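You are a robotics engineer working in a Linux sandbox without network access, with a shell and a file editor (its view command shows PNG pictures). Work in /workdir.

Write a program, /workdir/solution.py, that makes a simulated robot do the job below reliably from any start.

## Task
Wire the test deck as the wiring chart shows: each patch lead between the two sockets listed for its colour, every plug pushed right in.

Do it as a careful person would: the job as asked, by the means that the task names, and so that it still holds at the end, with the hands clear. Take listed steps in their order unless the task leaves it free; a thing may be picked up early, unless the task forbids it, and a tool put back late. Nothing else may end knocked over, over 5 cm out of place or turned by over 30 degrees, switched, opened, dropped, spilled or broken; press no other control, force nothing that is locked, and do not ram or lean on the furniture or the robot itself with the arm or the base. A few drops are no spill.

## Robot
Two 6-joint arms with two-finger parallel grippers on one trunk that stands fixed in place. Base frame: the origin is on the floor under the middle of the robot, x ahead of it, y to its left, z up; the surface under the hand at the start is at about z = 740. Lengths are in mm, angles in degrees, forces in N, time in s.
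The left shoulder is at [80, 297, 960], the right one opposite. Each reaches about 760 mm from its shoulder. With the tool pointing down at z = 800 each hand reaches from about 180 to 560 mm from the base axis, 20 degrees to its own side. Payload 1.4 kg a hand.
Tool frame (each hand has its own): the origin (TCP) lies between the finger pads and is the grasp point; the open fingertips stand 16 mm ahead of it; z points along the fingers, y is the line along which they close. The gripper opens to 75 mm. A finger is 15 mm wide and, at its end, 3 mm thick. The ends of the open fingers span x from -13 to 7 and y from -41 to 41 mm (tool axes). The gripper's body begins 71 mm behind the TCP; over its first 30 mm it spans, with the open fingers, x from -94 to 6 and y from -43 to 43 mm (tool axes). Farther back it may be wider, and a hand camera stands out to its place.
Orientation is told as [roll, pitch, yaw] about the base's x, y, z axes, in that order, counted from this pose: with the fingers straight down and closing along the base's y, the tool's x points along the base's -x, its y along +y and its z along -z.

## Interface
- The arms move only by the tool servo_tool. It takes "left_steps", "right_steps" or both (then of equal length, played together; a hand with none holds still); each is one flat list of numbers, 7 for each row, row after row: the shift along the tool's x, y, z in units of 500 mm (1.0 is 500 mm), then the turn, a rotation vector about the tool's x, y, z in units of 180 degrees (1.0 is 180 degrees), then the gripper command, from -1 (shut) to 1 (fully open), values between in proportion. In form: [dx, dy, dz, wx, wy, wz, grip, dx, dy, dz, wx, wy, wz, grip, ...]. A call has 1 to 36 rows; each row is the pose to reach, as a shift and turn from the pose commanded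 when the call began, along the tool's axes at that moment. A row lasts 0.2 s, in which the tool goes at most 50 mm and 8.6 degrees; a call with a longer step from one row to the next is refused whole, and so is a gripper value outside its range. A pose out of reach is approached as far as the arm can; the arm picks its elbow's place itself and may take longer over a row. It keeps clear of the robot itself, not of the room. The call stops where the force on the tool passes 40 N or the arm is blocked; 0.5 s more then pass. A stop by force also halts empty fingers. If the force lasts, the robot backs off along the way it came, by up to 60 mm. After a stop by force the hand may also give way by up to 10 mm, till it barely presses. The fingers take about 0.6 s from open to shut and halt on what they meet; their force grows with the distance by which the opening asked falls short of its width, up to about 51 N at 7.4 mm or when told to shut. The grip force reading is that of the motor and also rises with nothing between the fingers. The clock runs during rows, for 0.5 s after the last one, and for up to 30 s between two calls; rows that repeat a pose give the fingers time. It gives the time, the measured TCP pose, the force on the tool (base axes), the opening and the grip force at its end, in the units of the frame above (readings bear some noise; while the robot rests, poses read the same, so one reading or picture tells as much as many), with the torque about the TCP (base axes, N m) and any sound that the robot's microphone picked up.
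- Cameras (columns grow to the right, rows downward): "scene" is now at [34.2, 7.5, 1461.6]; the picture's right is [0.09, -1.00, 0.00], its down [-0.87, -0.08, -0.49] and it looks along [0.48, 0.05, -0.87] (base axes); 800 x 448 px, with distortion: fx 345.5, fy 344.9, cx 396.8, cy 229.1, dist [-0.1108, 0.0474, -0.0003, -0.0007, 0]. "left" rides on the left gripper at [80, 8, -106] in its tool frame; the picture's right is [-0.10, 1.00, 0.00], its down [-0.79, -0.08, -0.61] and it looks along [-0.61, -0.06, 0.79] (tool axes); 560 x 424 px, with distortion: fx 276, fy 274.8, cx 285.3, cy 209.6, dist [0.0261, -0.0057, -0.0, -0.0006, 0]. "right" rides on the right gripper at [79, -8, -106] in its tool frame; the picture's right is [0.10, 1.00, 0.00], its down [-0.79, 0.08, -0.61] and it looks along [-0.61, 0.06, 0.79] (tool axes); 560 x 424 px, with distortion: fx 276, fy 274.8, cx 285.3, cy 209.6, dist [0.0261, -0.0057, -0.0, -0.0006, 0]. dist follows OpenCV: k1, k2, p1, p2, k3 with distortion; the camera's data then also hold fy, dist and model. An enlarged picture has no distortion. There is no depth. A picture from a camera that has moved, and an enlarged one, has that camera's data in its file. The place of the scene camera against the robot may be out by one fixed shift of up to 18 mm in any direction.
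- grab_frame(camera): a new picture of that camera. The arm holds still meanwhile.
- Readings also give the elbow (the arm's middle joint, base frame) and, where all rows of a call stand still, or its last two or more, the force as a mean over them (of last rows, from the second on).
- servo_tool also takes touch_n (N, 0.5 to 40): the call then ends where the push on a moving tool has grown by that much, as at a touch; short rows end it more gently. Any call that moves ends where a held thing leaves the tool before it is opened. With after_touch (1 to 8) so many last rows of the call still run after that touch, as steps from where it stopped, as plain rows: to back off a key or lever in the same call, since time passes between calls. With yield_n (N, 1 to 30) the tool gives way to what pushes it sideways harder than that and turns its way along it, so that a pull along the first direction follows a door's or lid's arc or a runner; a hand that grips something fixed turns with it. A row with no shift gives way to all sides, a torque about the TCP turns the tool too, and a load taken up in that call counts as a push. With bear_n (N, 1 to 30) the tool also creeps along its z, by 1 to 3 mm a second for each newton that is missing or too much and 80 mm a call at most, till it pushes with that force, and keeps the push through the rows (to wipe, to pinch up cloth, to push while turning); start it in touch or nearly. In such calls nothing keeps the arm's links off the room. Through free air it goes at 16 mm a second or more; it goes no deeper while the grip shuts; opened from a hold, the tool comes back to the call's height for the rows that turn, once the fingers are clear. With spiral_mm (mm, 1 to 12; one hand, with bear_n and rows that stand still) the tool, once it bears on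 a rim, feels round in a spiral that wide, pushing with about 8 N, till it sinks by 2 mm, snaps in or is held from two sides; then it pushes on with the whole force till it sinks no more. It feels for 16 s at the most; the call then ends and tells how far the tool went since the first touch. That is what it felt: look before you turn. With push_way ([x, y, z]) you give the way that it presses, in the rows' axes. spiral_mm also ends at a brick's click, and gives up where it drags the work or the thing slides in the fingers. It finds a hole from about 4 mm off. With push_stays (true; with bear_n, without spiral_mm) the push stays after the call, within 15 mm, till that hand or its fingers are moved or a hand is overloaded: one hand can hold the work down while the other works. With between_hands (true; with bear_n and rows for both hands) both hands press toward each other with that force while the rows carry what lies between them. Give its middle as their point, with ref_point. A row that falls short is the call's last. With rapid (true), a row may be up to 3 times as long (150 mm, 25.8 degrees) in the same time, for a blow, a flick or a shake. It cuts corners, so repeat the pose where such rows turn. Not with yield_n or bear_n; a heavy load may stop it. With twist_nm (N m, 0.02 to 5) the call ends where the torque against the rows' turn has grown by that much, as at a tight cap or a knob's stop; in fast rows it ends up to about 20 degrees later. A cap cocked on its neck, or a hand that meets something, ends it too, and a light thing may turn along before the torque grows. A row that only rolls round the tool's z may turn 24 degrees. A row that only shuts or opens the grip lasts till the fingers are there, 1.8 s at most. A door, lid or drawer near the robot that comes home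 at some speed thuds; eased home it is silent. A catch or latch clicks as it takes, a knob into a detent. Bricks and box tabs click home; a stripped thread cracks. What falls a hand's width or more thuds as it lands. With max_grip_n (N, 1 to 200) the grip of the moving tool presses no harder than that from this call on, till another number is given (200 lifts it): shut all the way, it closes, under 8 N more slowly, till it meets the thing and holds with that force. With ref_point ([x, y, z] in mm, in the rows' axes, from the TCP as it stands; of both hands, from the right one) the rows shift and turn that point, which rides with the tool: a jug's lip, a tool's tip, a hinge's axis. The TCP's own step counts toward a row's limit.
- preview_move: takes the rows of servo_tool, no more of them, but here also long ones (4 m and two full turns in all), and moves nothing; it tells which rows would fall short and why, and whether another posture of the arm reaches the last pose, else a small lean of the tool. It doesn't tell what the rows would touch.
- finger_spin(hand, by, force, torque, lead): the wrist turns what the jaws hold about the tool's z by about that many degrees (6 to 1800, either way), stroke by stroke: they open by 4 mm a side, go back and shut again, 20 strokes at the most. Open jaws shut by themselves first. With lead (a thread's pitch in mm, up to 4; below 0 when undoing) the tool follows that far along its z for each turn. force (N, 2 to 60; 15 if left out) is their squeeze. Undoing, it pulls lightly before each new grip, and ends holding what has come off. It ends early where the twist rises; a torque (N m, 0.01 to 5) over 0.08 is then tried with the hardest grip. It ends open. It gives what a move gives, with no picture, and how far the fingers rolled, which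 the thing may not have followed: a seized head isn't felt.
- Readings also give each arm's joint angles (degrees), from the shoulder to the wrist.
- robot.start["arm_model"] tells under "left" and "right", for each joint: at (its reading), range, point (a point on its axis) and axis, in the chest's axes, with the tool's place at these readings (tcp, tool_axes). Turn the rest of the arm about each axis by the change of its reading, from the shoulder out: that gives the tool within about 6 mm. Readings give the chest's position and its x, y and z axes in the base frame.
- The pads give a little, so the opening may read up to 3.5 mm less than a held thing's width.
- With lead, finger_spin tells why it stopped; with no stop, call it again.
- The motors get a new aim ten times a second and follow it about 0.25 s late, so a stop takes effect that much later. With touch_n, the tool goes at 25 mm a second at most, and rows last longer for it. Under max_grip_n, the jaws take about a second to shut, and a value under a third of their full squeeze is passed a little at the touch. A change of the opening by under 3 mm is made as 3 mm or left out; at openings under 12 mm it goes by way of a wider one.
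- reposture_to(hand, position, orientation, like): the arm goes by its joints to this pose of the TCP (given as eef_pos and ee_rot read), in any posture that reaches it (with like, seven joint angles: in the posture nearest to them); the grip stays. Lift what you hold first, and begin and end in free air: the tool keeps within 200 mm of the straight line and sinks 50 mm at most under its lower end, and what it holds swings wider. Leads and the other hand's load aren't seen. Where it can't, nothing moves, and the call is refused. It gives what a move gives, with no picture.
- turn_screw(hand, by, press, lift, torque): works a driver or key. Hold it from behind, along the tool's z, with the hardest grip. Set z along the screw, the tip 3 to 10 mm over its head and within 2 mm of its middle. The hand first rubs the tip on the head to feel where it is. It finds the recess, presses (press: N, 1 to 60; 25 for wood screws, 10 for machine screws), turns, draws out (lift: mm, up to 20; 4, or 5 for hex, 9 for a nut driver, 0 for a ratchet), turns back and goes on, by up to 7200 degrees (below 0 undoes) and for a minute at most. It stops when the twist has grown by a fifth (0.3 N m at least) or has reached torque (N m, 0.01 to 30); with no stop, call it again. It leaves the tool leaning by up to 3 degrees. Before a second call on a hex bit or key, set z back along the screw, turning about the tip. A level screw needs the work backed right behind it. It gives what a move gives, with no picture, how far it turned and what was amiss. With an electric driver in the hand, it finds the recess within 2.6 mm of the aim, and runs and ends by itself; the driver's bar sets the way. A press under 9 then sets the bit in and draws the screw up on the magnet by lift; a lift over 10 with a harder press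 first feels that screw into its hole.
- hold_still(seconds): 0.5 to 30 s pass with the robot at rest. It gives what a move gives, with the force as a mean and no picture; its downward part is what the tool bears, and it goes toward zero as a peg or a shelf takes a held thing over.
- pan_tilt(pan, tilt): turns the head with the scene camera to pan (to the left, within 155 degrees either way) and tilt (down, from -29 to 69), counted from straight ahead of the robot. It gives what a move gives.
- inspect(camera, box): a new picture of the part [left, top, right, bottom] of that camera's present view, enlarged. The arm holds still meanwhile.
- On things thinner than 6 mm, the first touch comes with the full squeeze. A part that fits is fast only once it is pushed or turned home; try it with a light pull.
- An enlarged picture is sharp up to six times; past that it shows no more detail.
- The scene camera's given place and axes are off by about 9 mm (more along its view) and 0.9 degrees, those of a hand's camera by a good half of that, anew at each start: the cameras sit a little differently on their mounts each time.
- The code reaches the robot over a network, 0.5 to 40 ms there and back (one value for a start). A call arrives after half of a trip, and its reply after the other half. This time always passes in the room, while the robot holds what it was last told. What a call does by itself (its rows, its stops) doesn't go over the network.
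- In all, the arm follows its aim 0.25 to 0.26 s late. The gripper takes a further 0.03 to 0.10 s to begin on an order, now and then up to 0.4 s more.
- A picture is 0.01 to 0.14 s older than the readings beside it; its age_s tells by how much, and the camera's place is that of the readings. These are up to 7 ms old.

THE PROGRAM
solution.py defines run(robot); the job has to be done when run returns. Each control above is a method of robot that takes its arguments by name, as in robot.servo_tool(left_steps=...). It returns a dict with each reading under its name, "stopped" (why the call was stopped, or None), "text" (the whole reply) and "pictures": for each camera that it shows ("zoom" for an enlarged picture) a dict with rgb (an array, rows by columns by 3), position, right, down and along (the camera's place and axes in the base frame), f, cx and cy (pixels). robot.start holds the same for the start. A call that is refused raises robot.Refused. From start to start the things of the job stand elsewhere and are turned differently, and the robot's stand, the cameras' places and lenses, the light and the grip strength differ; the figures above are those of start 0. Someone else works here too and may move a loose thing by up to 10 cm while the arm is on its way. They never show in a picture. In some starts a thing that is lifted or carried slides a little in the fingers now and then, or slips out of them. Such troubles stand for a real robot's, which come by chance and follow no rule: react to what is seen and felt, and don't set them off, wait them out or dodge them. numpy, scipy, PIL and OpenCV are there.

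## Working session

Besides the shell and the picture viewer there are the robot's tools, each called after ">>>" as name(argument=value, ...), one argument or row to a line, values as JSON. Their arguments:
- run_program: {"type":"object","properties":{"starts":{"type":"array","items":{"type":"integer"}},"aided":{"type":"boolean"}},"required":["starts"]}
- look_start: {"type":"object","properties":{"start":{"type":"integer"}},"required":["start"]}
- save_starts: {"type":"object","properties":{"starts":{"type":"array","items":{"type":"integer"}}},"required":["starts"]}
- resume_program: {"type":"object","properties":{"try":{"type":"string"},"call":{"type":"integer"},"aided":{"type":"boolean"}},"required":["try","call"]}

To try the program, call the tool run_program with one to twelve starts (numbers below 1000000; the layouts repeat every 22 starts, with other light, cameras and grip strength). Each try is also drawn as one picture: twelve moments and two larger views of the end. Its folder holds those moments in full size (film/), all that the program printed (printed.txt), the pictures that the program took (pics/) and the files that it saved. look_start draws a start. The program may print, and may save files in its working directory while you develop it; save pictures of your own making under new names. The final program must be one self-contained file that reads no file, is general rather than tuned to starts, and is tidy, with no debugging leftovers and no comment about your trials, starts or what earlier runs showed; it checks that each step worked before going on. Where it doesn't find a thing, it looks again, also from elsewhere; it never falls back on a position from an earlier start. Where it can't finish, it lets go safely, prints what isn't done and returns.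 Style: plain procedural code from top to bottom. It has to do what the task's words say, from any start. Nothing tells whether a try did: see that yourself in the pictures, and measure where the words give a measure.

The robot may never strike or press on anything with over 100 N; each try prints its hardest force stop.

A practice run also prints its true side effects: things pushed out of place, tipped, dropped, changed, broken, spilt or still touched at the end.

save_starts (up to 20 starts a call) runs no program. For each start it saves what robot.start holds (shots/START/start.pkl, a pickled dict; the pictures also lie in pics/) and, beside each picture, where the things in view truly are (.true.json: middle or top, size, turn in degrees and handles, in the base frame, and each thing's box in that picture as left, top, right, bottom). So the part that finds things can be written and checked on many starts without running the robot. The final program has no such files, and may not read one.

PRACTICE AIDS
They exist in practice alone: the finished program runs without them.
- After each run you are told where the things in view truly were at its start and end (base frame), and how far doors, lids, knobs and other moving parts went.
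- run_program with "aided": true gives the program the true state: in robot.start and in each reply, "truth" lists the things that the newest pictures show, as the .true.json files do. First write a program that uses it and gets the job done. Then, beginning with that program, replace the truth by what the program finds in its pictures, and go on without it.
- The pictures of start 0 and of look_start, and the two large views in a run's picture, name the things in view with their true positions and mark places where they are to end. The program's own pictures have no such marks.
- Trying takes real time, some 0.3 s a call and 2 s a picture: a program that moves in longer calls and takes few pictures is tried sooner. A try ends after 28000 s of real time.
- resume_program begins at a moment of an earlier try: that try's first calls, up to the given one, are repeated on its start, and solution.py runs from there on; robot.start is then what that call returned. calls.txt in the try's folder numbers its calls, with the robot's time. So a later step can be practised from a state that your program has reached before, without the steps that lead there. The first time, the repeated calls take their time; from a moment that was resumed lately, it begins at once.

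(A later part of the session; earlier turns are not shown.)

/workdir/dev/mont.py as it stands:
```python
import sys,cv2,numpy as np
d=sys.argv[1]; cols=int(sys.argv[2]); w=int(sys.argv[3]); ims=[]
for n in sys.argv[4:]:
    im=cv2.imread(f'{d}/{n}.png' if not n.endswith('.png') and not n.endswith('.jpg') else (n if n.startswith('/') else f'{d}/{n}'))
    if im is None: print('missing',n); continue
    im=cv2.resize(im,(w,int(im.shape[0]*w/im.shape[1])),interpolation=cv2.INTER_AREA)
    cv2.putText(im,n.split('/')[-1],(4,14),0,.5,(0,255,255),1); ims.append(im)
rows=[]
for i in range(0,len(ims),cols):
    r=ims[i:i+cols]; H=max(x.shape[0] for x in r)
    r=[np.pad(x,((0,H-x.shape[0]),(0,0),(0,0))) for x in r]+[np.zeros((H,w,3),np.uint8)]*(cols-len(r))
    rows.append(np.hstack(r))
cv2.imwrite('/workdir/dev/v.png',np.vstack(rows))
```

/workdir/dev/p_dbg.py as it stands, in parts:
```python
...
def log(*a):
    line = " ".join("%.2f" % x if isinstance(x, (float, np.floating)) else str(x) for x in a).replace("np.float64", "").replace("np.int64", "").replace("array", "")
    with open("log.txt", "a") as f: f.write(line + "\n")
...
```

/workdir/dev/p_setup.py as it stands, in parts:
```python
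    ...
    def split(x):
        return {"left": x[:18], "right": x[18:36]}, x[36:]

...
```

>>> run_program(
  starts=[34,35,36,37,38,39],
  aided=true,
)

```text
start 34: the program crashed; ended at 617 s after 250 calls; force stops 0; side effects: pc red lead b is still touched; pc red lead is still touched; picture: runs/025_start34/film.png
truly, at the start (base frame, mm): blue patch lead middle [482.0, 497.0, 750.0]; blue banana plug middle [389.0, 464.0, 746.0], turned -52.0 degrees; blue banana plug middle [420.0, 423.0, 746.0], turned -52.0 degrees; red patch lead middle [421.0, 404.0, 743.0]; red banana plug middle [323.0, 389.0, 746.0], turned -66.0 degrees; red banana plug middle [344.0, 341.0, 746.0], turned -66.0 degrees; white patch lead middle [477.0, -209.0, 743.0]; white banana plug middle [383.0, -178.0, 746.0], turned -93.0 degrees; white banana plug middle [380.0, -229.0, 746.0], turned -93.0 degrees; yellow patch lead middle [369.0, -291.0, 743.0]; yellow banana plug middle [292.0, -227.0, 746.0], turned -114.0 degrees; yellow banana plug middle [271.0, -274.0, 746.0], turned -114.0 degrees; purple patch lead middle [704.0, 388.0, 743.0]; purple banana plug middle [618.0, 438.0, 746.0], turned -105.0 degrees; purple banana plug middle [604.0, 388.0, 746.0], turned -105.0 degrees; black patch lead middle [639.0, 306.0, 743.0]
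truly, at the end (base frame, mm): blue patch lead middle [468.0, 411.0, 746.0]; blue banana plug middle [383.0, 471.0, 746.0], turned -106.0 degrees; blue banana plug middle [368.0, 387.0, 746.0], turned -89.0 degrees; red patch lead middle [430.0, 86.0, 805.0]; red banana plug middle [291.0, 53.0, 751.0], turned 88.0 degrees; red banana plug middle [476.0, 175.0, 795.0], turned -155.0 degrees; white patch lead middle [477.0, -209.0, 743.0]; white banana plug middle [383.0, -178.0, 746.0], turned -93.0 degrees; white banana plug middle [380.0, -229.0, 746.0], turned -93.0 degrees; yellow patch lead middle [369.0, -291.0, 743.0]; yellow banana plug middle [292.0, -227.0, 746.0], turned -114.0 degrees; yellow banana plug middle [271.0, -274.0, 746.0], turned -114.0 degrees; purple patch lead middle [704.0, 388.0, 743.0]; purple banana plug middle [618.0, 438.0, 746.0], turned -105.0 degrees; purple banana plug middle [604.0, 388.0, 746.0], turned -105.0 degrees; black patch lead middle [639.0, 306.0, 743.0]
Traceback (most recent call last):
  File "solution.py", line 1398, in run
    trials(hand, plug, socket, wish)
    ~~~~~~^^^^^^^^^^^^^^^^^^^^^^^^^^
  File "solution.py", line 1352, in trials
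    ready(x, y)
    ~~~~~^^^^^^
  File "solution.py", line 1321, in ready
    settle(hand, *at(x, y, 3.5), 0.7)
    ~~~~~~^^^^^^^^^^^^^^^^^^^^^^^^^^^
  File "solution.py", line 553, in settle
    raise Setback(f"something is in the {hand} hand's way")
<run_path>.Setback: something is in the left hand's way

start 35: the program crashed; ended at 574 s after 237 calls; force stops 0; side effects: pc white lead a is still touched; pc white lead is still touched; picture: runs/025_start35/film.png
truly, at the start (base frame, mm): blue patch lead middle [448.0, 320.0, 743.0]; blue banana plug middle [361.0, 368.0, 746.0], turned -104.0 degrees; blue banana plug middle [348.0, 318.0, 746.0], turned -104.0 degrees; red patch lead middle [352.0, 172.0, 743.0]; red banana plug middle [277.0, 145.0, 746.0], turned -79.0 degrees; red banana plug middle [286.0, 94.0, 746.0], turned -79.0 degrees; white patch lead middle [497.0, -329.0, 743.0]; white banana plug middle [413.0, -276.0, 746.0], turned -107.0 degrees; white banana plug middle [397.0, -326.0, 746.0], turned -107.0 degrees; yellow patch lead middle [381.0, -340.0, 743.0]; yellow banana plug middle [288.0, -296.0, 746.0], turned -75.0 degrees; yellow banana plug middle [302.0, -346.0, 746.0], turned -75.0 degrees; purple patch lead middle [711.0, 273.0, 744.0]; purple banana plug middle [615.0, 300.0, 746.0], turned -89.0 degrees; purple banana plug middle [615.0, 246.0, 746.0], turned -90.0 degrees; black patch lead middle [633.0, 229.0, 743.0]
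truly, at the end (base frame, mm): blue patch lead middle [448.0, 320.0, 743.0]; blue banana plug middle [361.0, 368.0, 746.0], turned -104.0 degrees; blue banana plug middle [348.0, 318.0, 746.0], turned -104.0 degrees; red patch lead middle [352.0, 172.0, 743.0]; red banana plug middle [277.0, 145.0, 746.0], turned -79.0 degrees; red banana plug middle [286.0, 94.0, 746.0], turned -79.0 degrees; white patch lead middle [425.0, -55.0, 806.0]; white banana plug middle [469.0, -141.0, 797.0], turned -25.0 degrees; white banana plug middle [288.0, -31.0, 750.0], turned 95.0 degrees; yellow patch lead middle [381.0, -340.0, 743.0]; yellow banana plug middle [288.0, -296.0, 746.0], turned -75.0 degrees; yellow banana plug middle [302.0, -346.0, 746.0], turned -75.0 degrees; purple patch lead middle [711.0, 273.0, 744.0]; purple banana plug middle [615.0, 300.0, 746.0], turned -89.0 degrees; purple banana plug middle [615.0, 246.0, 746.0], turned -90.0 degrees; black patch lead middle [633.0, 229.0, 743.0]
Traceback (most recent call last):
  File "solution.py", line 1398, in run
    trials(hand, plug, socket, wish)
    ~~~~~~^^^^^^^^^^^^^^^^^^^^^^^^^^
  File "solution.py", line 1352, in trials
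    ready(x, y)
    ~~~~~^^^^^^
  File "solution.py", line 1321, in ready
    settle(hand, *at(x, y, 3.5), 0.7)
    ~~~~~~^^^^^^^^^^^^^^^^^^^^^^^^^^^
  File "solution.py", line 553, in settle
    raise Setback(f"something is in the {hand} hand's way")
<run_path>.Setback: something is in the right hand's way

start 36: the program crashed; ended at 700 s after 271 calls; force stops 0; side effects: pc red lead a is still touched; pc red lead is still touched; picture: runs/025_start36/film.png
truly, at the start (base frame, mm): blue patch lead middle [404.0, 392.0, 743.0]; blue banana plug middle [305.0, 398.0, 746.0], turned -79.0 degrees; blue banana plug middle [315.0, 348.0, 746.0], turned -79.0 degrees; red patch lead middle [534.0, 345.0, 743.0]; red banana plug middle [437.0, 325.0, 746.0], turned -63.0 degrees; red banana plug middle [460.0, 279.0, 746.0], turned -65.0 degrees; white patch lead middle [484.0, -265.0, 743.0]; white banana plug middle [403.0, -244.0, 746.0], turned -99.0 degrees; white banana plug middle [394.0, -295.0, 746.0], turned -99.0 degrees; yellow patch lead middle [375.0, -336.0, 743.0]; yellow banana plug middle [275.0, -330.0, 746.0], turned -76.0 degrees; yellow banana plug middle [287.0, -380.0, 746.0], turned -76.0 degrees; purple patch lead middle [658.0, 399.0, 743.0]; purple banana plug middle [565.0, 432.0, 746.0], turned -93.0 degrees; purple banana plug middle [560.0, 365.0, 746.0], turned -84.0 degrees; black patch lead middle [626.0, 275.0, 743.0]
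truly, at the end (base frame, mm): blue patch lead middle [404.0, 392.0, 743.0]; blue banana plug middle [305.0, 398.0, 746.0], turned -79.0 degrees; blue banana plug middle [315.0, 348.0, 746.0], turned -79.0 degrees; red patch lead middle [433.0, 41.0, 792.0]; red banana plug middle [471.0, 133.0, 797.0], turned -143.0 degrees; red banana plug middle [298.0, -22.0, 753.0], turned -65.0 degrees; white patch lead middle [484.0, -265.0, 743.0]; white banana plug middle [403.0, -244.0, 746.0], turned -99.0 degrees; white banana plug middle [394.0, -295.0, 746.0], turned -99.0 degrees; yellow patch lead middle [375.0, -336.0, 743.0]; yellow banana plug middle [275.0, -330.0, 746.0], turned -76.0 degrees; yellow banana plug middle [287.0, -380.0, 746.0], turned -76.0 degrees; purple patch lead middle [572.0, 315.0, 749.0]; purple banana plug middle [556.0, 436.0, 746.0], turned -159.0 degrees; purple banana plug middle [450.0, 296.0, 746.0], turned -93.0 degrees; black patch lead middle [606.0, 296.0, 743.0]
Traceback (most recent call last):
  File "solution.py", line 1398, in run
    trials(hand, plug, socket, wish)
    ~~~~~~^^^^^^^^^^^^^^^^^^^^^^^^^^
  File "solution.py", line 1352, in trials
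    ready(x, y)
    ~~~~~^^^^^^
  File "solution.py", line 1321, in ready
    settle(hand, *at(x, y, 3.5), 0.7)
    ~~~~~~^^^^^^^^^^^^^^^^^^^^^^^^^^^
  File "solution.py", line 553, in settle
    raise Setback(f"something is in the {hand} hand's way")
<run_path>.Setback: something is in the left hand's way

start 37: the program ran to its end; ended at 593 s after 256 calls; force stops 0; side effects: pc yellow lead a is still touched; picture: runs/025_start37/film.png
truly, at the start (base frame, mm): blue patch lead middle [334.0, 343.0, 743.0]; blue banana plug middle [240.0, 375.0, 746.0], turned -94.0 degrees; blue banana plug middle [236.0, 324.0, 746.0], turned -94.0 degrees; red patch lead middle [350.0, 216.0, 743.0]; red banana plug middle [264.0, 265.0, 746.0], turned -104.0 degrees; red banana plug middle [251.0, 215.0, 746.0], turned -104.0 degrees; white patch lead middle [430.0, -316.0, 742.0]; white banana plug middle [360.0, -310.0, 746.0], turned -81.0 degrees; white banana plug middle [368.0, -361.0, 746.0], turned -81.0 degrees; yellow patch lead middle [375.0, -444.0, 743.0]; yellow banana plug middle [286.0, -399.0, 746.0], turned -102.0 degrees; yellow banana plug middle [275.0, -449.0, 746.0], turned -102.0 degrees; purple patch lead middle [678.0, 280.0, 743.0]; purple banana plug middle [607.0, 349.0, 746.0], turned -119.0 degrees; purple banana plug middle [581.0, 304.0, 746.0], turned -119.0 degrees; black patch lead middle [570.0, 185.0, 743.0]
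truly, at the end (base frame, mm): blue patch lead middle [334.0, 343.0, 743.0]; blue banana plug middle [240.0, 375.0, 746.0], turned -94.0 degrees; blue banana plug middle [236.0, 324.0, 746.0], turned -94.0 degrees; red patch lead middle [350.0, 216.0, 743.0]; red banana plug middle [264.0, 265.0, 746.0], turned -104.0 degrees; red banana plug middle [251.0, 215.0, 746.0], turned -104.0 degrees; white patch lead middle [430.0, -316.0, 742.0]; white banana plug middle [360.0, -310.0, 746.0], turned -81.0 degrees; white banana plug middle [368.0, -361.0, 746.0], turned -81.0 degrees; yellow patch lead middle [348.0, -60.0, 822.0]; yellow banana plug middle [325.0, -101.0, 854.0], turned -79.0 degrees; yellow banana plug middle [241.0, -10.0, 752.0], turned 43.0 degrees; purple patch lead middle [678.0, 280.0, 743.0]; purple banana plug middle [607.0, 349.0, 746.0], turned -119.0 degrees; purple banana plug middle [581.0, 304.0, 746.0], turned -119.0 degrees; black patch lead middle [570.0, 185.0, 743.0]

start 38: the program crashed; ended at 566 s after 232 calls; force stops 0; side effects: pc white lead b is still touched; pc white lead is still touched; picture: runs/025_start38/film.png
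truly, at the start (base frame, mm): blue patch lead middle [437.0, 231.0, 743.0]; blue banana plug middle [367.0, 302.0, 746.0], turned -120.0 degrees; blue banana plug middle [341.0, 257.0, 746.0], turned -120.0 degrees; red patch lead middle [399.0, 169.0, 742.0]; red banana plug middle [314.0, 214.0, 746.0], turned -84.0 degrees; red banana plug middle [320.0, 163.0, 746.0], turned -84.0 degrees; white patch lead middle [385.0, -358.0, 743.0]; white banana plug middle [310.0, -332.0, 746.0], turned -112.0 degrees; white banana plug middle [291.0, -380.0, 746.0], turned -112.0 degrees; yellow patch lead middle [471.0, -383.0, 743.0]; yellow banana plug middle [377.0, -349.0, 746.0], turned -94.0 degrees; yellow banana plug middle [373.0, -401.0, 746.0], turned -94.0 degrees; purple patch lead middle [574.0, 330.0, 743.0]; purple banana plug middle [479.0, 304.0, 746.0], turned -60.0 degrees; purple banana plug middle [505.0, 259.0, 746.0], turned -60.0 degrees; black patch lead middle [558.0, 158.0, 743.0]
truly, at the end (base frame, mm): blue patch lead middle [437.0, 231.0, 743.0]; blue banana plug middle [367.0, 302.0, 746.0], turned -120.0 degrees; blue banana plug middle [341.0, 257.0, 746.0], turned -120.0 degrees; red patch lead middle [399.0, 169.0, 742.0]; red banana plug middle [314.0, 214.0, 746.0], turned -84.0 degrees; red banana plug middle [320.0, 163.0, 746.0], turned -84.0 degrees; white patch lead middle [389.0, -114.0, 794.0]; white banana plug middle [275.0, -55.0, 755.0], turned -156.0 degrees; white banana plug middle [418.0, -194.0, 797.0], turned -20.0 degrees; yellow patch lead middle [472.0, -382.0, 743.0]; yellow banana plug middle [379.0, -344.0, 746.0], turned -97.0 degrees; yellow banana plug middle [375.0, -402.0, 746.0], turned -95.0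 degrees; purple patch lead middle [574.0, 330.0, 743.0]; purple banana plug middle [479.0, 304.0, 746.0], turned -60.0 degrees; purple banana plug middle [505.0, 259.0, 746.0], turned -60.0 degrees; black patch lead middle [558.0, 158.0, 743.0]
Traceback (most recent call last):
  File "solution.py", line 1398, in run
    trials(hand, plug, socket, wish)
    ~~~~~~^^^^^^^^^^^^^^^^^^^^^^^^^^
  File "solution.py", line 1352, in trials
    ready(x, y)
    ~~~~~^^^^^^
  File "solution.py", line 1321, in ready
    settle(hand, *at(x, y, 3.5), 0.7)
    ~~~~~~^^^^^^^^^^^^^^^^^^^^^^^^^^^
  File "solution.py", line 553, in settle
    raise Setback(f"something is in the {hand} hand's way")
<run_path>.Setback: something is in the right hand's way

start 39: the program ran to its end; ended at 1109 s after 396 calls; force stops 0; side effects: pc red lead a is still touched; picture: runs/025_start39/film.png
truly, at the start (base frame, mm): blue patch lead middle [453.0, 465.0, 743.0]; blue banana plug middle [354.0, 471.0, 746.0], turned -79.0 degrees; blue banana plug middle [364.0, 420.0, 746.0], turned -79.0 degrees; red patch lead middle [363.0, 284.0, 743.0]; red banana plug middle [275.0, 265.0, 746.0], turned -76.0 degrees; red banana plug middle [287.0, 215.0, 746.0], turned -76.0 degrees; white patch lead middle [491.0, -290.0, 743.0]; white banana plug middle [399.0, -252.0, 746.0], turned -98.0 degrees; white banana plug middle [392.0, -303.0, 746.0], turned -98.0 degrees; yellow patch lead middle [386.0, -163.0, 743.0]; yellow banana plug middle [288.0, -176.0, 746.0], turned -61.0 degrees; yellow banana plug middle [313.0, -221.0, 746.0], turned -61.0 degrees; purple patch lead middle [662.0, 440.0, 743.0]; purple banana plug middle [582.0, 499.0, 746.0], turned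 -112.0 degrees; purple banana plug middle [563.0, 451.0, 746.0], turned -112.0 degrees; black patch lead middle [726.0, 329.0, 743.0]
truly, at the end (base frame, mm): blue patch lead middle [453.0, 465.0, 743.0]; blue banana plug middle [354.0, 471.0, 746.0], turned -79.0 degrees; blue banana plug middle [364.0, 420.0, 746.0], turned -79.0 degrees; red patch lead middle [391.0, 91.0, 815.0]; red banana plug middle [372.0, 133.0, 854.0], turned -109.0 degrees; red banana plug middle [292.0, 24.0, 748.0], turned -50.0 degrees; white patch lead middle [491.0, -290.0, 743.0]; white banana plug middle [399.0, -252.0, 746.0], turned -98.0 degrees; white banana plug middle [392.0, -303.0, 746.0], turned -98.0 degrees; yellow patch lead middle [386.0, -163.0, 743.0]; yellow banana plug middle [288.0, -176.0, 746.0], turned -61.0 degrees; yellow banana plug middle [313.0, -221.0, 746.0], turned -61.0 degrees; purple banana plug middle [582.0, 499.0, 746.0], turned -112.0 degrees; purple banana plug middle [563.0, 451.0, 746.0], turned -112.0 degrees; black patch lead middle [726.0, 329.0, 743.0]; black banana plug middle [629.0, 348.0, 746.0], turned -86.0 degrees
```

```bash
cd /workdir; cat > dev/t25.py <<'E'
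import re,glob,numpy as np,sys
num=lambda l:[float(x) for x in re.findall(r'-?\d+\.?\d*',l)]
P={}
for d in sorted(glob.glob(f'runs/{sys.argv[1]}*')):
    for l in open(d+'/log.txt'):
        if l.startswith('pattern'): P.setdefault(l.split()[1],[]).append(num(l))
for k,v in P.items(): v=np.array(v)/10; print(k,len(v),v.mean(0).round(2),v.std(0).round(2))
E
python3 dev/t25.py 025; for s in 34 35 36 38; do echo == $s; awk '/^SOCKET/,0' runs/025_start$s/log.txt | grep -v "socket\|own" | cut -c1-130; done
```

```text
A 36 [-0.07  0.06 -0.2 ] [0.82 0.59 0.52]
B 36 [ 0.03 -0.08 -0.07] [0.61 0.33 0.55]
C 36 [ 0.01 -0.07  0.23] [0.64 0.51 0.54]
D 36 [-0.14 -0.01 -0.09] [0.71 0.56 0.57]
== 34
SOCKET 2 left -60 [-2.9 -0.1  7.   9.   0. ]
  peck -0.80 0 [-1.8  0.4  3. ] [ 1.5 -0.3 -1.3] False [-2.0, -0.3, 0.4]
  peck -2 0 [-0.8 -0.1  2.9] [-0.1  1.9 -0. ] False [0.9, -0.4, 2.8]
  peck -0.80 1.20 [1.3 2.7 4.3] [-0.7  3.2 -0.2] False [-1.9, 0.3, 1.5]
  peck -0.80 -1.20 [-0.5 -0.8  3.7] [ 0.8 -0.6 -3.4] True [-4.5, 0.9, -1.4]
  centre [ 1.8 -1.5 -4.1] [-0.8, 0.7, 1.2]
  test 0 0 2.00 [0.  0.2 4.3] [ 1.6  0.7 -0.1] False
  test 1 0 2.00 [ 0.5 -1.3  3.7] [ 3.7  2.  -0. ] False
  test 1 90 2.00 [1.  1.1 3. ] [1.4 3.  0.1] False
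  test 1 180 2.00 [-0.7 -0.9  4. ] [0.7 3.3 0.1] False
  test 1 270 2.00 [ 0.1 -0.6  3.6] [2.2 1.6 0.1] False
  test 1.70 45 2.00 [1.7 0.9 3.3] [ 2.7  3.8 -0. ] False
  test 1.70 135 2.00 [-2.   1.3  2. ] [0.2 3.1 0.1] False
  test 1.70 225 2.00 [-0.3 -1.7  2.8] [ 0.5  0.2 -0.9] False
  test 1.70 315 2.00 [ 1.2 -1.3  2.9] [ 3.3  1.6 -0.1] False
     spiral 0 [6.8 0.4 0.2] [-0.1, -0.1, 0.3]
     spiral 1 [ 7.7 -0.4  0.3] [0.4, -0.1, -0.2]
  SPIRAL0 [5.9 1.1 0.3] False
     spiral 0 [1.6 3.4 0.1] [2.6, -0.9, 2.2]
     spiral 1 [ 1.  -0.4 -4.7] [-0.8, 0.1, 0.6]
  SPIRAL1 [-0.8  1.  -4.7] True
  ROBOT [ 2.5  1.1 -1.1] False 603.90 ['the left tool went since the first touch: [-1.6, 1.0, -0.2]']
== 35
SOCKET 7 right 60 [-4.1  0.   2.6 12.   0. ]
  peck -0.80 0 [ 0.3 -0.9  4.6] [-0.9  1.3 -2.4] True [-1.2, -1.0, -1.1]
  centre [-1.1  0.7 -3.5] [1.0, -0.1, 1.9]
  test 0 0 2.00 [-1.1 -0.3  3.1] [-0.6 -0.3 -3.1] True
  test 1 0 2.00 [ 1.4 -0.1  5.9] [ 0.5  0.8 -2.9] True
  test 1 90 2.00 [0.6 2.  1.4] [-0.5 -0.3 -2.3] True
  test 1 180 2.00 [ 0.1 -0.4  4.6] [-0.8 -0.6 -2.7] True
  test 1 270 2.00 [-1.6 -0.   3.7] [ 0.1 -0.  -1.4] False
  test 1.70 45 2.00 [0.2 3.1 2. ] [3.5 0.6 0.5] False
  test 1.70 135 2.00 [-1.1  2.5  4.2] [-0.5 -0.6 -2.7] True
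  test 1.70 225 2.00 [-1.4 -1.8  2.5] [-0.8 -0.7 -2.6] True
  test 1.70 315 2.00 [ 0.6 -0.8  3.7] [ 3.1 -0.4  0.5] False
     spiral 0 [ 4.4 -4.2  0.8] [0.2, 0.8, 2.0]
     spiral 1 [ 5.7 -6.1  1.2] [2.0, 1.1, 2.1]
  SPIRAL0 [ 6.9 -6.8  1.2] False
  direct [ 0.6  0.7 -3. ]
  ROBOT [ 2.8 -1.2 -0.8] False 561.40 ['the right tool went since the first touch: [-1.5, 0.9, -0.1]']
== 36
SOCKET 2 left -60 [-3.8 -0.2  4.5 10.   0. ]
  peck -0.80 0 [-1.6 -0.   4. ] [1.8 1.7 0.1] False [1.1, -0.1, 2.7]
  peck -2 0 [-1.   0.1  5.2] [-0.4  1.2 -0. ] False [-0.6, 0.4, 1.9]
  peck -0.80 1.20 [-0.2  1.6  3.4] [0.6 2.  0. ] False [-0.8, -0.1, 2.0]
  peck -0.80 -1.20 [-1.5 -0.3  2.6] [ 1.5 -1.4 -4. ] True [-0.1, 0.2, -0.8]
  centre [ 1.4 -1.3 -4.5] [-4.3, 1.7, -0.4]
  test 0 0 2.00 [-0.1 -0.2  4. ] [ 2.1  2.3 -0.1] False
  test 1 0 2.00 [0.5 0.1 3.6] [ 0.6  1.7 -1. ] False
  test 1 90 2.00 [0.8 1.4 4.1] [ 0.   0.5 -4.2] True
  test 1 180 2.00 [-1.9 -0.   4.7] [ 0.8  2.6 -0.3] False
  test 1 270 2.00 [ 0.4 -2.   3.6] [ 2.4  1.4 -0.2] False
  test 1.70 45 2.00 [-0.3 -0.6  2. ] [ 5.1  4.1 -0. ] False
  test 1.70 135 2.00 [-1.   1.3  3.6] [ 1.   3.7 -0.1] False
  test 1.70 225 2.00 [-0.6 -0.2  1.8] [ 0.  -0.2 -3.5] True
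  test 1.70 315 2.00 [ 2.5 -0.8  3. ] [ 2.6  1.  -0.2] False
     spiral 0 [6.7 0.5 0.5] [1.7, -0.6, 0.6]
     spiral 1 [ 5.6 -0.4  0.1] [2.9, -0.9, 1.0]
  SPIRAL0 [4.2 0.9 0.1] False
     spiral 0 [ 3.6  2.3 -0.3] [-1.7, 1.0, 0.8]
     spiral 1 [4.9 1.8 0.1] [3.5, -2.4, 2.6]
  SPIRAL1 [3.4 3.1 0.1] False
  ROBOT [ 1.7  0.1 -1.3] False 612.00 ['the left tool went since the first touch: [-1.8, 0.5, -0.3]']
     spiral 0 [ 5.   1.5 -0.1] [1.4, -0.6, 0.6]
     spiral 1 [5.9 0.9 0.2] [2.4, -1.4, -0.1]
  SPIRAL0 [4.4 2.2 0.2] False
  direct [-1.1  0.3 -2.8]
  ROBOT [ 6.5  2.5 -1.5] False 686.90 ['the left tool went since the first touch: [-1.6, 0.6, -0.3]']
== 38
SOCKET 7 right 60 [-2.7  0.   4.9 12.   0. ]
  peck -0.80 0 [-0.2  0.3  3.5] [-1.4 -0.2 -3.2] True [-0.2, 0.7, 1.2]
  centre [-1.4 -0.5 -3.6] [1.5, 0.1, 0.9]
  test 0 0 2.00 [-0.2 -0.4  2.6] [ 0.4  0.9 -2.5] True
  test 1 0 2.00 [0.9 0.1 3.7] [ 2.1 -1.1  0.5] False
  test 1 90 2.00 [-1.2  2.1  2.6] [ 0.3  0.8 -3.5] True
  test 1 180 2.00 [-1.5  1.3  2.7] [-0.4  0.6 -2.8] True
  test 1 270 2.00 [0.6 0.1 4.3] [ 1.  -2.9  0.5] False
  test 1.70 45 2.00 [-0.5  0.9  2.8] [ 0.1  0.5 -3. ] True
  test 1.70 135 2.00 [-1.7  1.2  3.4] [ 0.8  1.1 -2. ] False
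  test 1.70 225 2.00 [-1.1 -1.2  2.7] [-0.7 -2.5  0.8] False
  test 1.70 315 2.00 [ 1.  -0.9  3.7] [ 2.4 -2.4  0.7] False
     spiral 0 [ 4.6 -2.4  0.9] [0.1, -0.3, 2.9]
     spiral 1 [ 5.3 -4.2  1.1] [0.9, 1.5, 2.8]
  SPIRAL0 [ 6.7 -3.7  1.1] False
     spiral 0 [-1.2  0.1 -4.8] [1.5, 0.8, 1.8]
  SPIRAL1 [ 0.2  0.6 -4.8] True
  ROBOT [ 3.6 -1.5 -0.5] False 553.30 ['the right tool went since the first touch: [-1.8, 1.0, -0.1]']
```

```bash
cd /workdir; for s in 37 39; do echo == $s; awk '/^SOCKET/,0' runs/025_start$s/log.txt | grep -v "socket\|own" | cut -c1-130; done
```

```text
== 37
SOCKET 7 right 60 [-4.3  0.5  2.4 14.  -1. ]
  peck -0.80 0 [-2.   1.4  3.2] [ 0.7 -1.4  2. ] False [-1.7, -0.7, 2.3]
  peck -2 0 [-2.9 -0.6  2.7] [-2.2  0.7 -1.7] False [-3.1, -0.3, 2.0]
  peck -0.80 1.20 [-0.8  1.3  3.5] [ 1.  -0.   2.1] False [-1.1, 0.5, 3.9]
  peck -0.80 -1.20 [-0.3 -1.   4.8] [-0.1 -2.2  2.1] False [-0.1, -0.3, 3.9]
  peck 0.40 0 [-1.2  1.7  3.2] [ 1.4 -1.7  2.1] False [-0.6, -0.2, 5.0]
  peck -2 1.20 [-3.2  3.3  2.7] [-2.1  0.8 -1.7] False [-2.2, -1.2, 1.4]
  peck -2 -1.20 [-1.5 -1.1  3.9] [-0.7 -2.8  2. ] False [-2.4, -0.6, 2.8]
  peck 0.40 1.20 [0.6 1.8 3.9] [ 2.3 -0.2  2.2] False [0.0, -0.1, 3.1]
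  peck 0.40 -1.20 [ 0.5 -1.1  3.6] [ 1.8 -3.1  2.1] False [-1.5, -1.3, 4.7]
  peck -3.20 0 [-4.7  0.4  2.8] [-2.2 -1.   2. ] False [-0.9, -0.3, 3.1]
SOCKET 14 right 10 [-4.3  0.4  2.  14.  -1. ]
  peck -0.80 0 [-0.4  0.   3.1] [0.3 0.3 2. ] False [-1.2, -2.0, 6.1]
  peck -2 0 [-4.3 -0.5  2.7] [-2.6 -0.2 -1.6] False [-1.4, -0.7, 2.4]
  peck -0.80 1.20 [0.2 1.9 4.4] [-0.2  1.8  2.3] False [-1.5, -1.5, 4.4]
  peck -0.80 -1.20 [-1.1 -1.3  3.7] [ 0.3 -0.1  2.1] False [-0.8, -2.2, 4.7]
  peck 0.40 0 [ 0.  -0.4  3.8] [2.5 0.3 2. ] False [-2.2, -1.3, 4.7]
  peck -2 1.20 [-0.9  2.5  3.8] [0.2 2.6 2.3] False [-0.1, -0.4, 6.7]
  peck -2 -1.20 [-2.7 -1.4  3.7] [-2.  -1.  -1.7] False [-1.5, -0.4, 2.3]
  peck 0.40 1.20 [0.3 0.7 3.6] [1.2 2.1 2.3] False [-0.7, -0.3, 6.4]
  peck 0.40 -1.20 [ 0.1 -1.2  3.8] [ 1.1 -0.8  2.2] False [-1.8, -3.0, 5.7]
  peck -3.20 0 [-2.9 -0.6  3.8] [-2.5 -0.2 -1.1] False [-0.6, 0.8, 3.1]
END 256 702.59
== 39
SOCKET 2 left -60 [-4.2  0.3  1.3 11.  -1. ]
  peck -0.80 0 [-2.  -0.7  4.3] [1.2 1.1 0.8] False [-1.0, 0.2, 2.7]
  peck -2 0 [-1.9  0.6  3.8] [-1.   1.2  0.6] False [-1.4, 1.5, 1.1]
  peck -0.80 1.20 [-0.1  2.6  3. ] [-0.3 -0.8 -2.8] True [-0.2, 0.2, 1.4]
  centre [ 0.6 -2.  -3.4] [0.4, -0.2, 0.9]
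  test 0 0 2.00 [1.8 0.7 4.5] [-0.5  0.9 -2.9] True
  test 1 0 2.00 [ 1.3 -0.8  3.4] [3.8 3.3 0.6] False
  test 1 90 2.00 [-0.2  1.3  4.1] [2.7 2.8 1. ] False
  test 1 180 2.00 [-1.9 -0.7  2.5] [-1.   0.6 -0.6] False
  test 1 270 2.00 [-1.3 -1.4  2.2] [-0.2  0.1 -2.3] False
  test 1.70 45 2.00 [-0.4 -0.3  2.1] [2.8 2.8 0.6] False
  test 1.70 135 2.00 [-1.7 -0.   2.7] [-1.   1.4 -2.8] True
  test 1.70 225 2.00 [-1.5 -1.   2.2] [ 1.7 -0.7  1. ] False
  test 1.70 315 2.00 [ 0.6 -1.4  1.7] [2.9 0.3 0.7] False
     spiral 0 [6.8 0.1 0.9] [1.3, -0.5, 2.4]
     spiral 1 [ 7.2 -0.9  1. ] [0.0, 0.3, 0.3]
  SPIRAL0 [6.6 1.1 1. ] False
     spiral 0 [4.4 4.3 0.8] [2.3, -1.4, 3.2]
     spiral 1 [6.2 3.1 0.8] [1.7, -1.3, 2.6]
  SPIRAL1 [5.6 5.1 0.8] False
  ROBOT [-1.6 -1.8 -0.6] False 598.20 ['the left tool went since the first touch: [-1.5, 0.6, -0.3]']
  direct [ 0.1  0.7 -3.1]
  direct [-0.7  1.3 -2.3]
  ROBOT [ 3.2  0.1 -0.7] False 657.40 ['the left tool went since the first touch: [-1.4, 0.5, -0.4]']
  direct [-1.   1.1 -2.4]
     spiral 0 [ 0.5 -1.3 -3.3] [3.0, -1.0, 1.8]
  SPIRAL1 [-0.1  0.7 -3.3] True
  ROBOT [ 1.6  3.4 -0.6] False 724.40 ['the left tool went since the first touch: [-1.5, 0.7, -0.3]']
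SOCKET 11 left -10 [-4.2  0.2  1.8 11.   0. ]
  peck -0.80 0 [-1.4 -0.1  2.2] [ 0.4  0.7 -2.4] True [-0.2, 0.8, 0.5]
  centre [ 0.3  0.5 -3.9] [-0.1, 0.4, -0.6]
  test 0 0 2.60 [-0.   1.2  3.3] [ 0.2 -0.1 -3.9] True
  test 1 0 2.60 [ 2.1 -0.7  3.1] [-0.   0.4 -2.9] True
  test 1 90 2.60 [-0.9  1.3  2.8] [ 0.6  0.9 -3. ] True
  test 1 180 2.60 [-0.7  0.1  2.9] [ 0.4 -0.1 -3.1] True
  test 1 270 2.60 [-0.2 -1.6  3.4] [ 3.6 -1.5  0.1] False
  test 1.70 45 2.60 [-1.4  2.8  1.8] [3.5 0.4 0.3] False
  test 1.70 135 2.60 [-0.3  0.4  2.4] [ 0.4  0.5 -3.3] True
  test 1.70 225 2.60 [-0.4 -2.2  3.4] [-0.2 -1.4 -0. ] False
  test 1.70 315 2.60 [-0.3 -0.5  3.6] [ 4.1 -3.   0.2] False
     spiral 0 [ 5.5 -0.3  0.4] [-0.3, -0.6, 1.9]
     spiral 1 [ 7.  -1.4  0.4] [1.6, -1.5, 2.4]
  SPIRAL0 [ 6.6 -2.   0.4] False
  direct [ 0.6  0.6 -3.3]
  ROBOT [ 7.  -3.4 -0.7] False 947.10 ['the left tool went since the first touch: [-1.3, 0.7, -0.4]']
     spiral 0 [4.9 1.4 0.2] [2.0, -0.8, 3.7]
     spiral 1 [ 6.4 -0.2  0.1] [-0.5, 0.4, 3.5]
  SPIRAL0 [ 6.1 -0.8  0.1] False
     spiral 0 [ 0.6  0.8 -3.4] [1.9, -1.6, -0.7]
  SPIRAL1 [ 0.3  0.3 -3.4] True
  ROBOT [ 6.8 -3.  -0.6] False 1029.70 ['the left tool went since the first touch: [-1.3, 0.7, -0.3]']
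  direct [-0.8  0.2 -3.3]
     spiral 0 [ 2.9 -5.   0.1] [1.4, -1.8, 4.6]
     spiral 1 [ 3.2 -4.9  0.2] [2.3, -2.1, 3.5]
  SPIRAL1 [ 2.9 -5.5  0.2] False
  ROBOT [ 8. -0. -1.] False 1104.40 ['the left tool went since the first touch: [-1.3, 0.6, -0.4]']
END 396 1610.21
```

```bash
cd /workdir; ls runs/022_start3[4579]/f_* | sed 's/runs.022_start//' | tr '\n' ' '; python3 dev/mont.py runs 3 620 022_start37/f_0154_purple.jpg $(cd runs; ls 022_start37/f_*purple.jpg | sed -n '4,7p') $(cd runs; ls 022_start37/f_*orange.jpg | sed -n '2,5p') $(cd runs; ls 022_start35/f_*yellow.jpg | sed -n '2,4p') 022_start34/f_0358_orange.jpg 022_start35/f_0072_blue.jpg
```

```text
34/f_0072_purple.jpg 34/f_0119_purple.jpg 34/f_0189_blue.jpg 34/f_0258_blue.jpg 34/f_0358_orange.jpg 34/f_0369_orange.jpg 34/f_0380_orange.jpg 34/f_0391_orange.jpg 34/f_0402_orange.jpg 34/f_0410_orange.jpg 35/f_0072_blue.jpg 35/f_0080_blue.jpg 35/f_0088_blue.jpg 35/f_0096_blue.jpg 35/f_0104_blue.jpg 35/f_0112_blue.jpg 35/f_0175_green.jpg 35/f_0192_green.jpg 35/f_0291_yellow.jpg 35/f_0361_yellow.jpg 35/f_0455_yellow.jpg 35/f_0523_yellow.jpg 35/f_0607_yellow.jpg 37/f_0066_purple.jpg 37/f_0092_purple.jpg 37/f_0120_purple.jpg 37/f_0171_purple.jpg 37/f_0214_purple.jpg 37/f_0251_purple.jpg 37/f_0332_blue.jpg 37/f_0351_blue.jpg 37/f_0370_blue.jpg 37/f_0389_blue.jpg 37/f_0408_blue.jpg 37/f_0427_blue.jpg 37/f_0515_orange.jpg 37/f_0618_orange.jpg 37/f_0667_orange.jpg 37/f_0704_orange.jpg 37/f_0740_orange.jpg 37/f_0753_orange.jpg 39/f_0075_black.jpg 39/f_0122_black.jpg 39/f_0258_red.jpg 39/f_0325_red.jpg 39/f_0390_white.jpg 39/f_0463_white.jpg 39/f_0540_white.jpg missing 022_start37/f_0154_purple.jpg[ WARN:0@0.008] global loadsave.cpp:275 findDecoder imread_('runs/022_start37/f_0154_purple.jpg'): can't open/read file: check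 file path/integrity
```

View /workdir/dev/v.png

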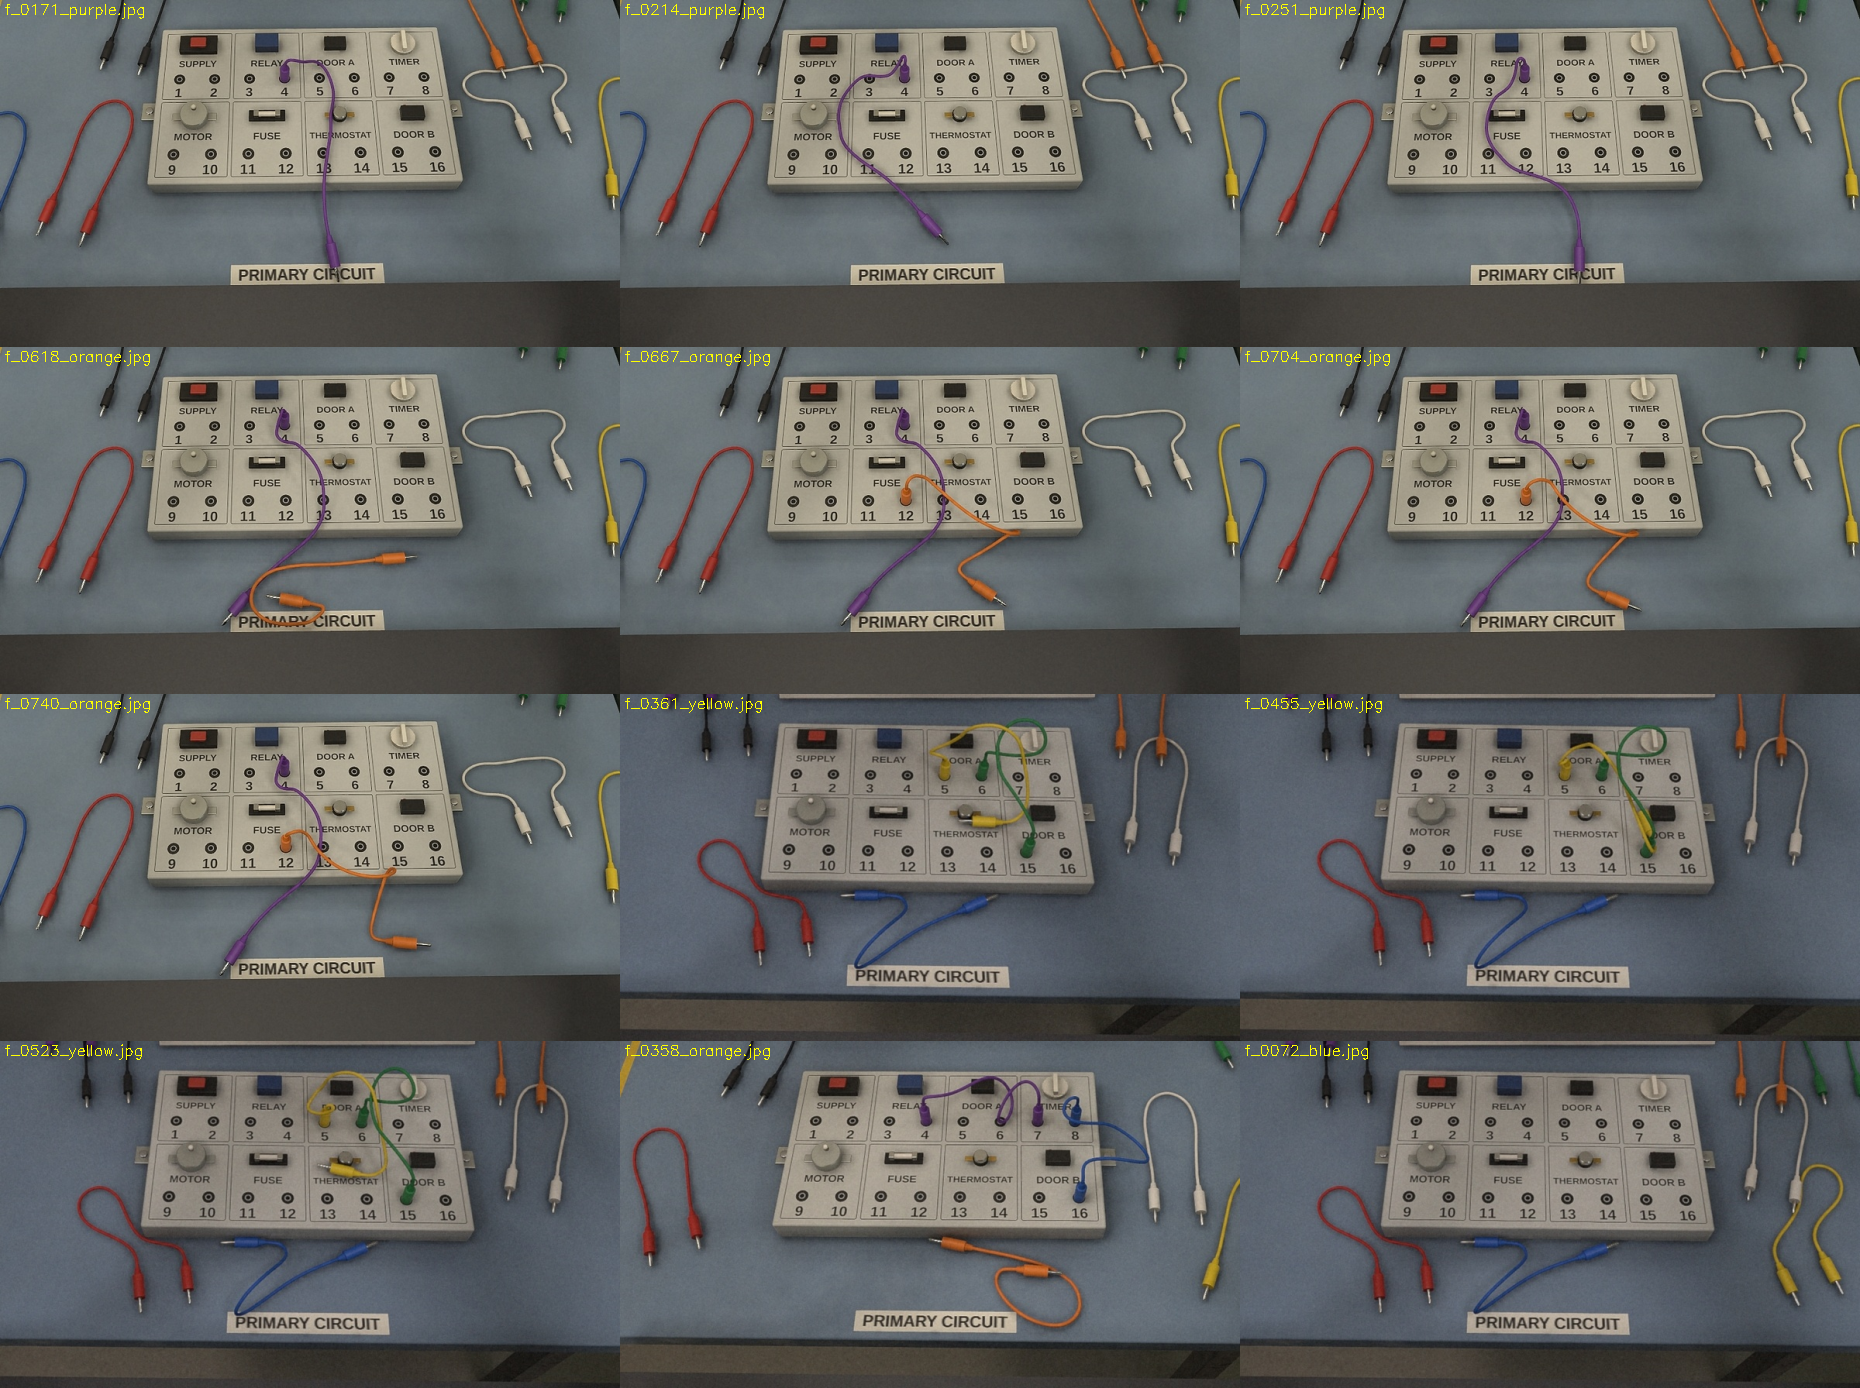

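```bash
cd /workdir; t(){ grep -A1 -E "^#($2) " runs/$1/trace.txt | grep -v "^--" | sed 's/ r[0-9]* / /' | cut -c1-230; echo; }; t 022_start35 "28[0-3]"; t 022_start38 "7[5-8]|32[8-9]|330"; t 022_start39 "24[8-9]|250"; t 022_start37 "5[5-8]|74[2-5]"; grep -A3 "^orange 12.*#359" runs/022_start34/log.txt | cut -c1-150;  grep -B1 "^orange 12.*#359" runs/022_start34/log.txt | cut -c1-150
```

```text
#281 t359.3 r n2 pick p[ 293.1 -295.2  770.6] e[ 0.3  0.7 14.1] F[0.8 0.1 0.6] op23.7 gf0   
      miss [-3.3  0.8 -1.4] [16. 86. 66. 45. 38. 26.]
#282 t360.2 r n2 settle p[ 296.6 -296.2  773.2] e[-0.3 -0.1 14.1] F[ 0.2  0.1 -1.6] op23.7 gf0   
      miss [ 0.1 -0.2  1.2] [16. 82. 67. 45. 36. 26.]
#283 t361.4 r n3 pick p[ 297.4 -297.3  757.4] e[ 0.  -0.2 13.8] F[0.2 0.1 1.4] op23.7 gf0  stopped in row 3 (right hand): the force on the tool passed its limit at 40 N (the readings are from after the 
#284 t362.6 l n3 set_grip p[331.  389.8 979.8] e[-0.2 -0.2  0.1] F[ 0.  -0.8 -0.3] op23.9 gf0   

#75 t104.9 r n3 pick p[261.7 -91.  791.7] e[  0.5 -12.4 156.1] F[ 0.5 -0.2  1.8] op40.0 gf0    SHORT m can: row 2 (row 2: the arm would meet the robot's body; short by 6.0 mm and 0.0 degrees)
      miss [-0.9 -3.1  3.2] [35. 74. 67. 45. 53. 41.]
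#77 t106.3 r n3 pick p[259.5 -92.8 789.2] e[  0.6 -12.4 156.2] F[ 0.4 -1.2  0.2] op24.1 gf0    SHORT  can: row 1 (row 1: the arm would meet the robot's body; short by 10.0 mm and 1.0 degrees)
      miss [ 2.9 -8.8 16.4] [35. 74. 67. 46. 54. 42.]
#78 t107.0 r n2 settle p[259.3 -86.2 780.3] e[  0.1 -12.1 156. ] F[1.8 0.5 0.4] op24.1 gf0    SHORT m can: row 1 (row 1: the arm would meet the robot's body; short by 7.0 mm and 0.0 degrees)
      miss [ 2.7 -2.2  7.5] [35. 74. 67. 46. 54. 42.]
#328 t447.2 r n2 pick p[ 221.7 -218.7  770.2] e[ -0.5  -0.2 -94.1] F[-0.5 -0.7  1. ] op24.4 gf0   
      miss [-2.8 -0.6 -1.8] [17. 71. 63. 44. 26. 43.]
#329 t448.2 r n2 settle p[ 225.6 -218.   772.6] e[  0.2  -0.1 -93.6] F[-0.1 -1.2 -0.7] op24.4 gf0   
      miss [1.  0.  0.6] [17. 70. 61. 44. 26. 43.]
#330 t449.3 r n3 pick p[ 225.8 -217.8  758.6] e[  0.1   0.1 -94.2] F[-0.7  0.1  3.6] op24.4 gf0  stopped in row 3 (right hand): the force on the tool passed its limit at 45 N (the readings are from after the 
#331 t450.4 l n3 set_grip p[330.2 389.  979.7] e[-0.1 -0.1 -0.2] F[ 0.6 -0.6 -0.9] op23.7 gf0   

#248 t350.6 l n3 set_grip p[293.4 265.1 756.5] e[ 0.1 -0.1 11.9] F[-1.4  0.3  6.4] op10.8 gf59 {'max_grip_n': 200}  
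#249 t351.9 l n4 pick p[295.6 263.4 796.3] e[-0.1 -0.5 11.6] F[-1.  -0.7 -0.7] op10.6 gf59   
      miss [ 3.1 -0.5  0.3] [23. 73. 64. 41. 38. 35.]
#250 t353.4 l n36 lay_out p[298.3 262.5 879.5] e[-0.2 -0.2 11.6] F[-1.7  0.2 -1.8] op0.0 gf40  stopped in row 5 (left hand): the held thing left the tool; the commanded pose is now the measured one thud
#251 t354.5 r n3 set_grip p[ 331.8 -390.2  978.4] e[-0.  -0.4  0.1] F[-0.5  0.5 -0.1] op23.9 gf0   

#56 t71.9 l n2 pick p[574.2 310.3 772.1] e[  0.  -12.3 -29.7] F[3.  0.7 0.1] op24.0 gf0   
      miss [ 2.4 -1.5 -0.7] [22. 68. 57. 47. 46. 44.]
#57 t72.8 l n2 settle p[573.2 312.9 771.7] e[  0.1 -12.  -30.2] F[-0.1 -1.  -0.7] op24.0 gf0   
      miss [ 1.3  1.1 -1.1] [21. 72. 57. 47. 46. 44.]
#58 t73.7 l n2 settle p[567.5 310.6 764.8] e[ -0.5 -11.2 -30. ] F[2.5 1.1 0.2] op24.0 gf0   
      miss [-4.3 -1.2 -8. ] [20. 72. 57. 47. 46. 44.]
#742 t1026.7 r n14 pick p[ 210.2 -139.4  826.2] e[ 0.1 -0.  84.2] F[ 0.6 -0.5  0.7] op39.7 gf0   
#742 t1026.7 l n14 pick p[328.6 389.9 979.9] e[-0.2  0.4  0. ] F[2.1 0.7 0.8] op24.0 gf0   
      miss [-3.  -1.8  0.2] [16. 89. 46. 26. 36. 33.]
#744 t1027.5 r n3 pick p[ 210.3 -139.3  813.5] e[ 0.3  0.4 83.6] F[ 0.4 -0.1  1.4] op39.7 gf0    SHORT m can: row 1 (row 1: the arm would meet the robot's body; short by 8.0 mm and 1.0 degrees)
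#745 t1028.3 r n3 move p[ 210.  -139.1  813.5] e[ 0.3  0.4 83.7] F[0.3 0.3 1.6] op39.7 gf0    SHORT  can: row 1 (row 1: the arm would meet the robot's body; short by 13.0 mm and 1.0 degrees)
#746 t1029.6 r n3 set_grip p[ 209.1 -140.1  812.6] e[ 0.4  0.5 83.5] F[-0.3 -0.1  0.8] op23.7 gf0   

orange 12 t=523 #359 right 0 False False cost 49.80 [-124.7 -106.1] 268
   plugs orange 0.47 311,-41 w272 c0.21 | 0.17 334,36 w84 c0.44 | 0.13 288,-85 w0 c0.00
SETBACK orange #361 its plug wasn't where it had been seen
   plugs orange 0.99 342,46 w78 c0.33 | 0.62 312,-43 w268 c0.16 | 0.14 267,-83 w172 c0.00
   plugs orange 0.99 342,46 w78 c0.33 | 0.64 312,-43 w268 c0.16 | 0.13 267,-83 w172 c0.00
orange 12 t=523 #359 right 0 False False cost 49.80 [-124.7 -106.1] 268
```

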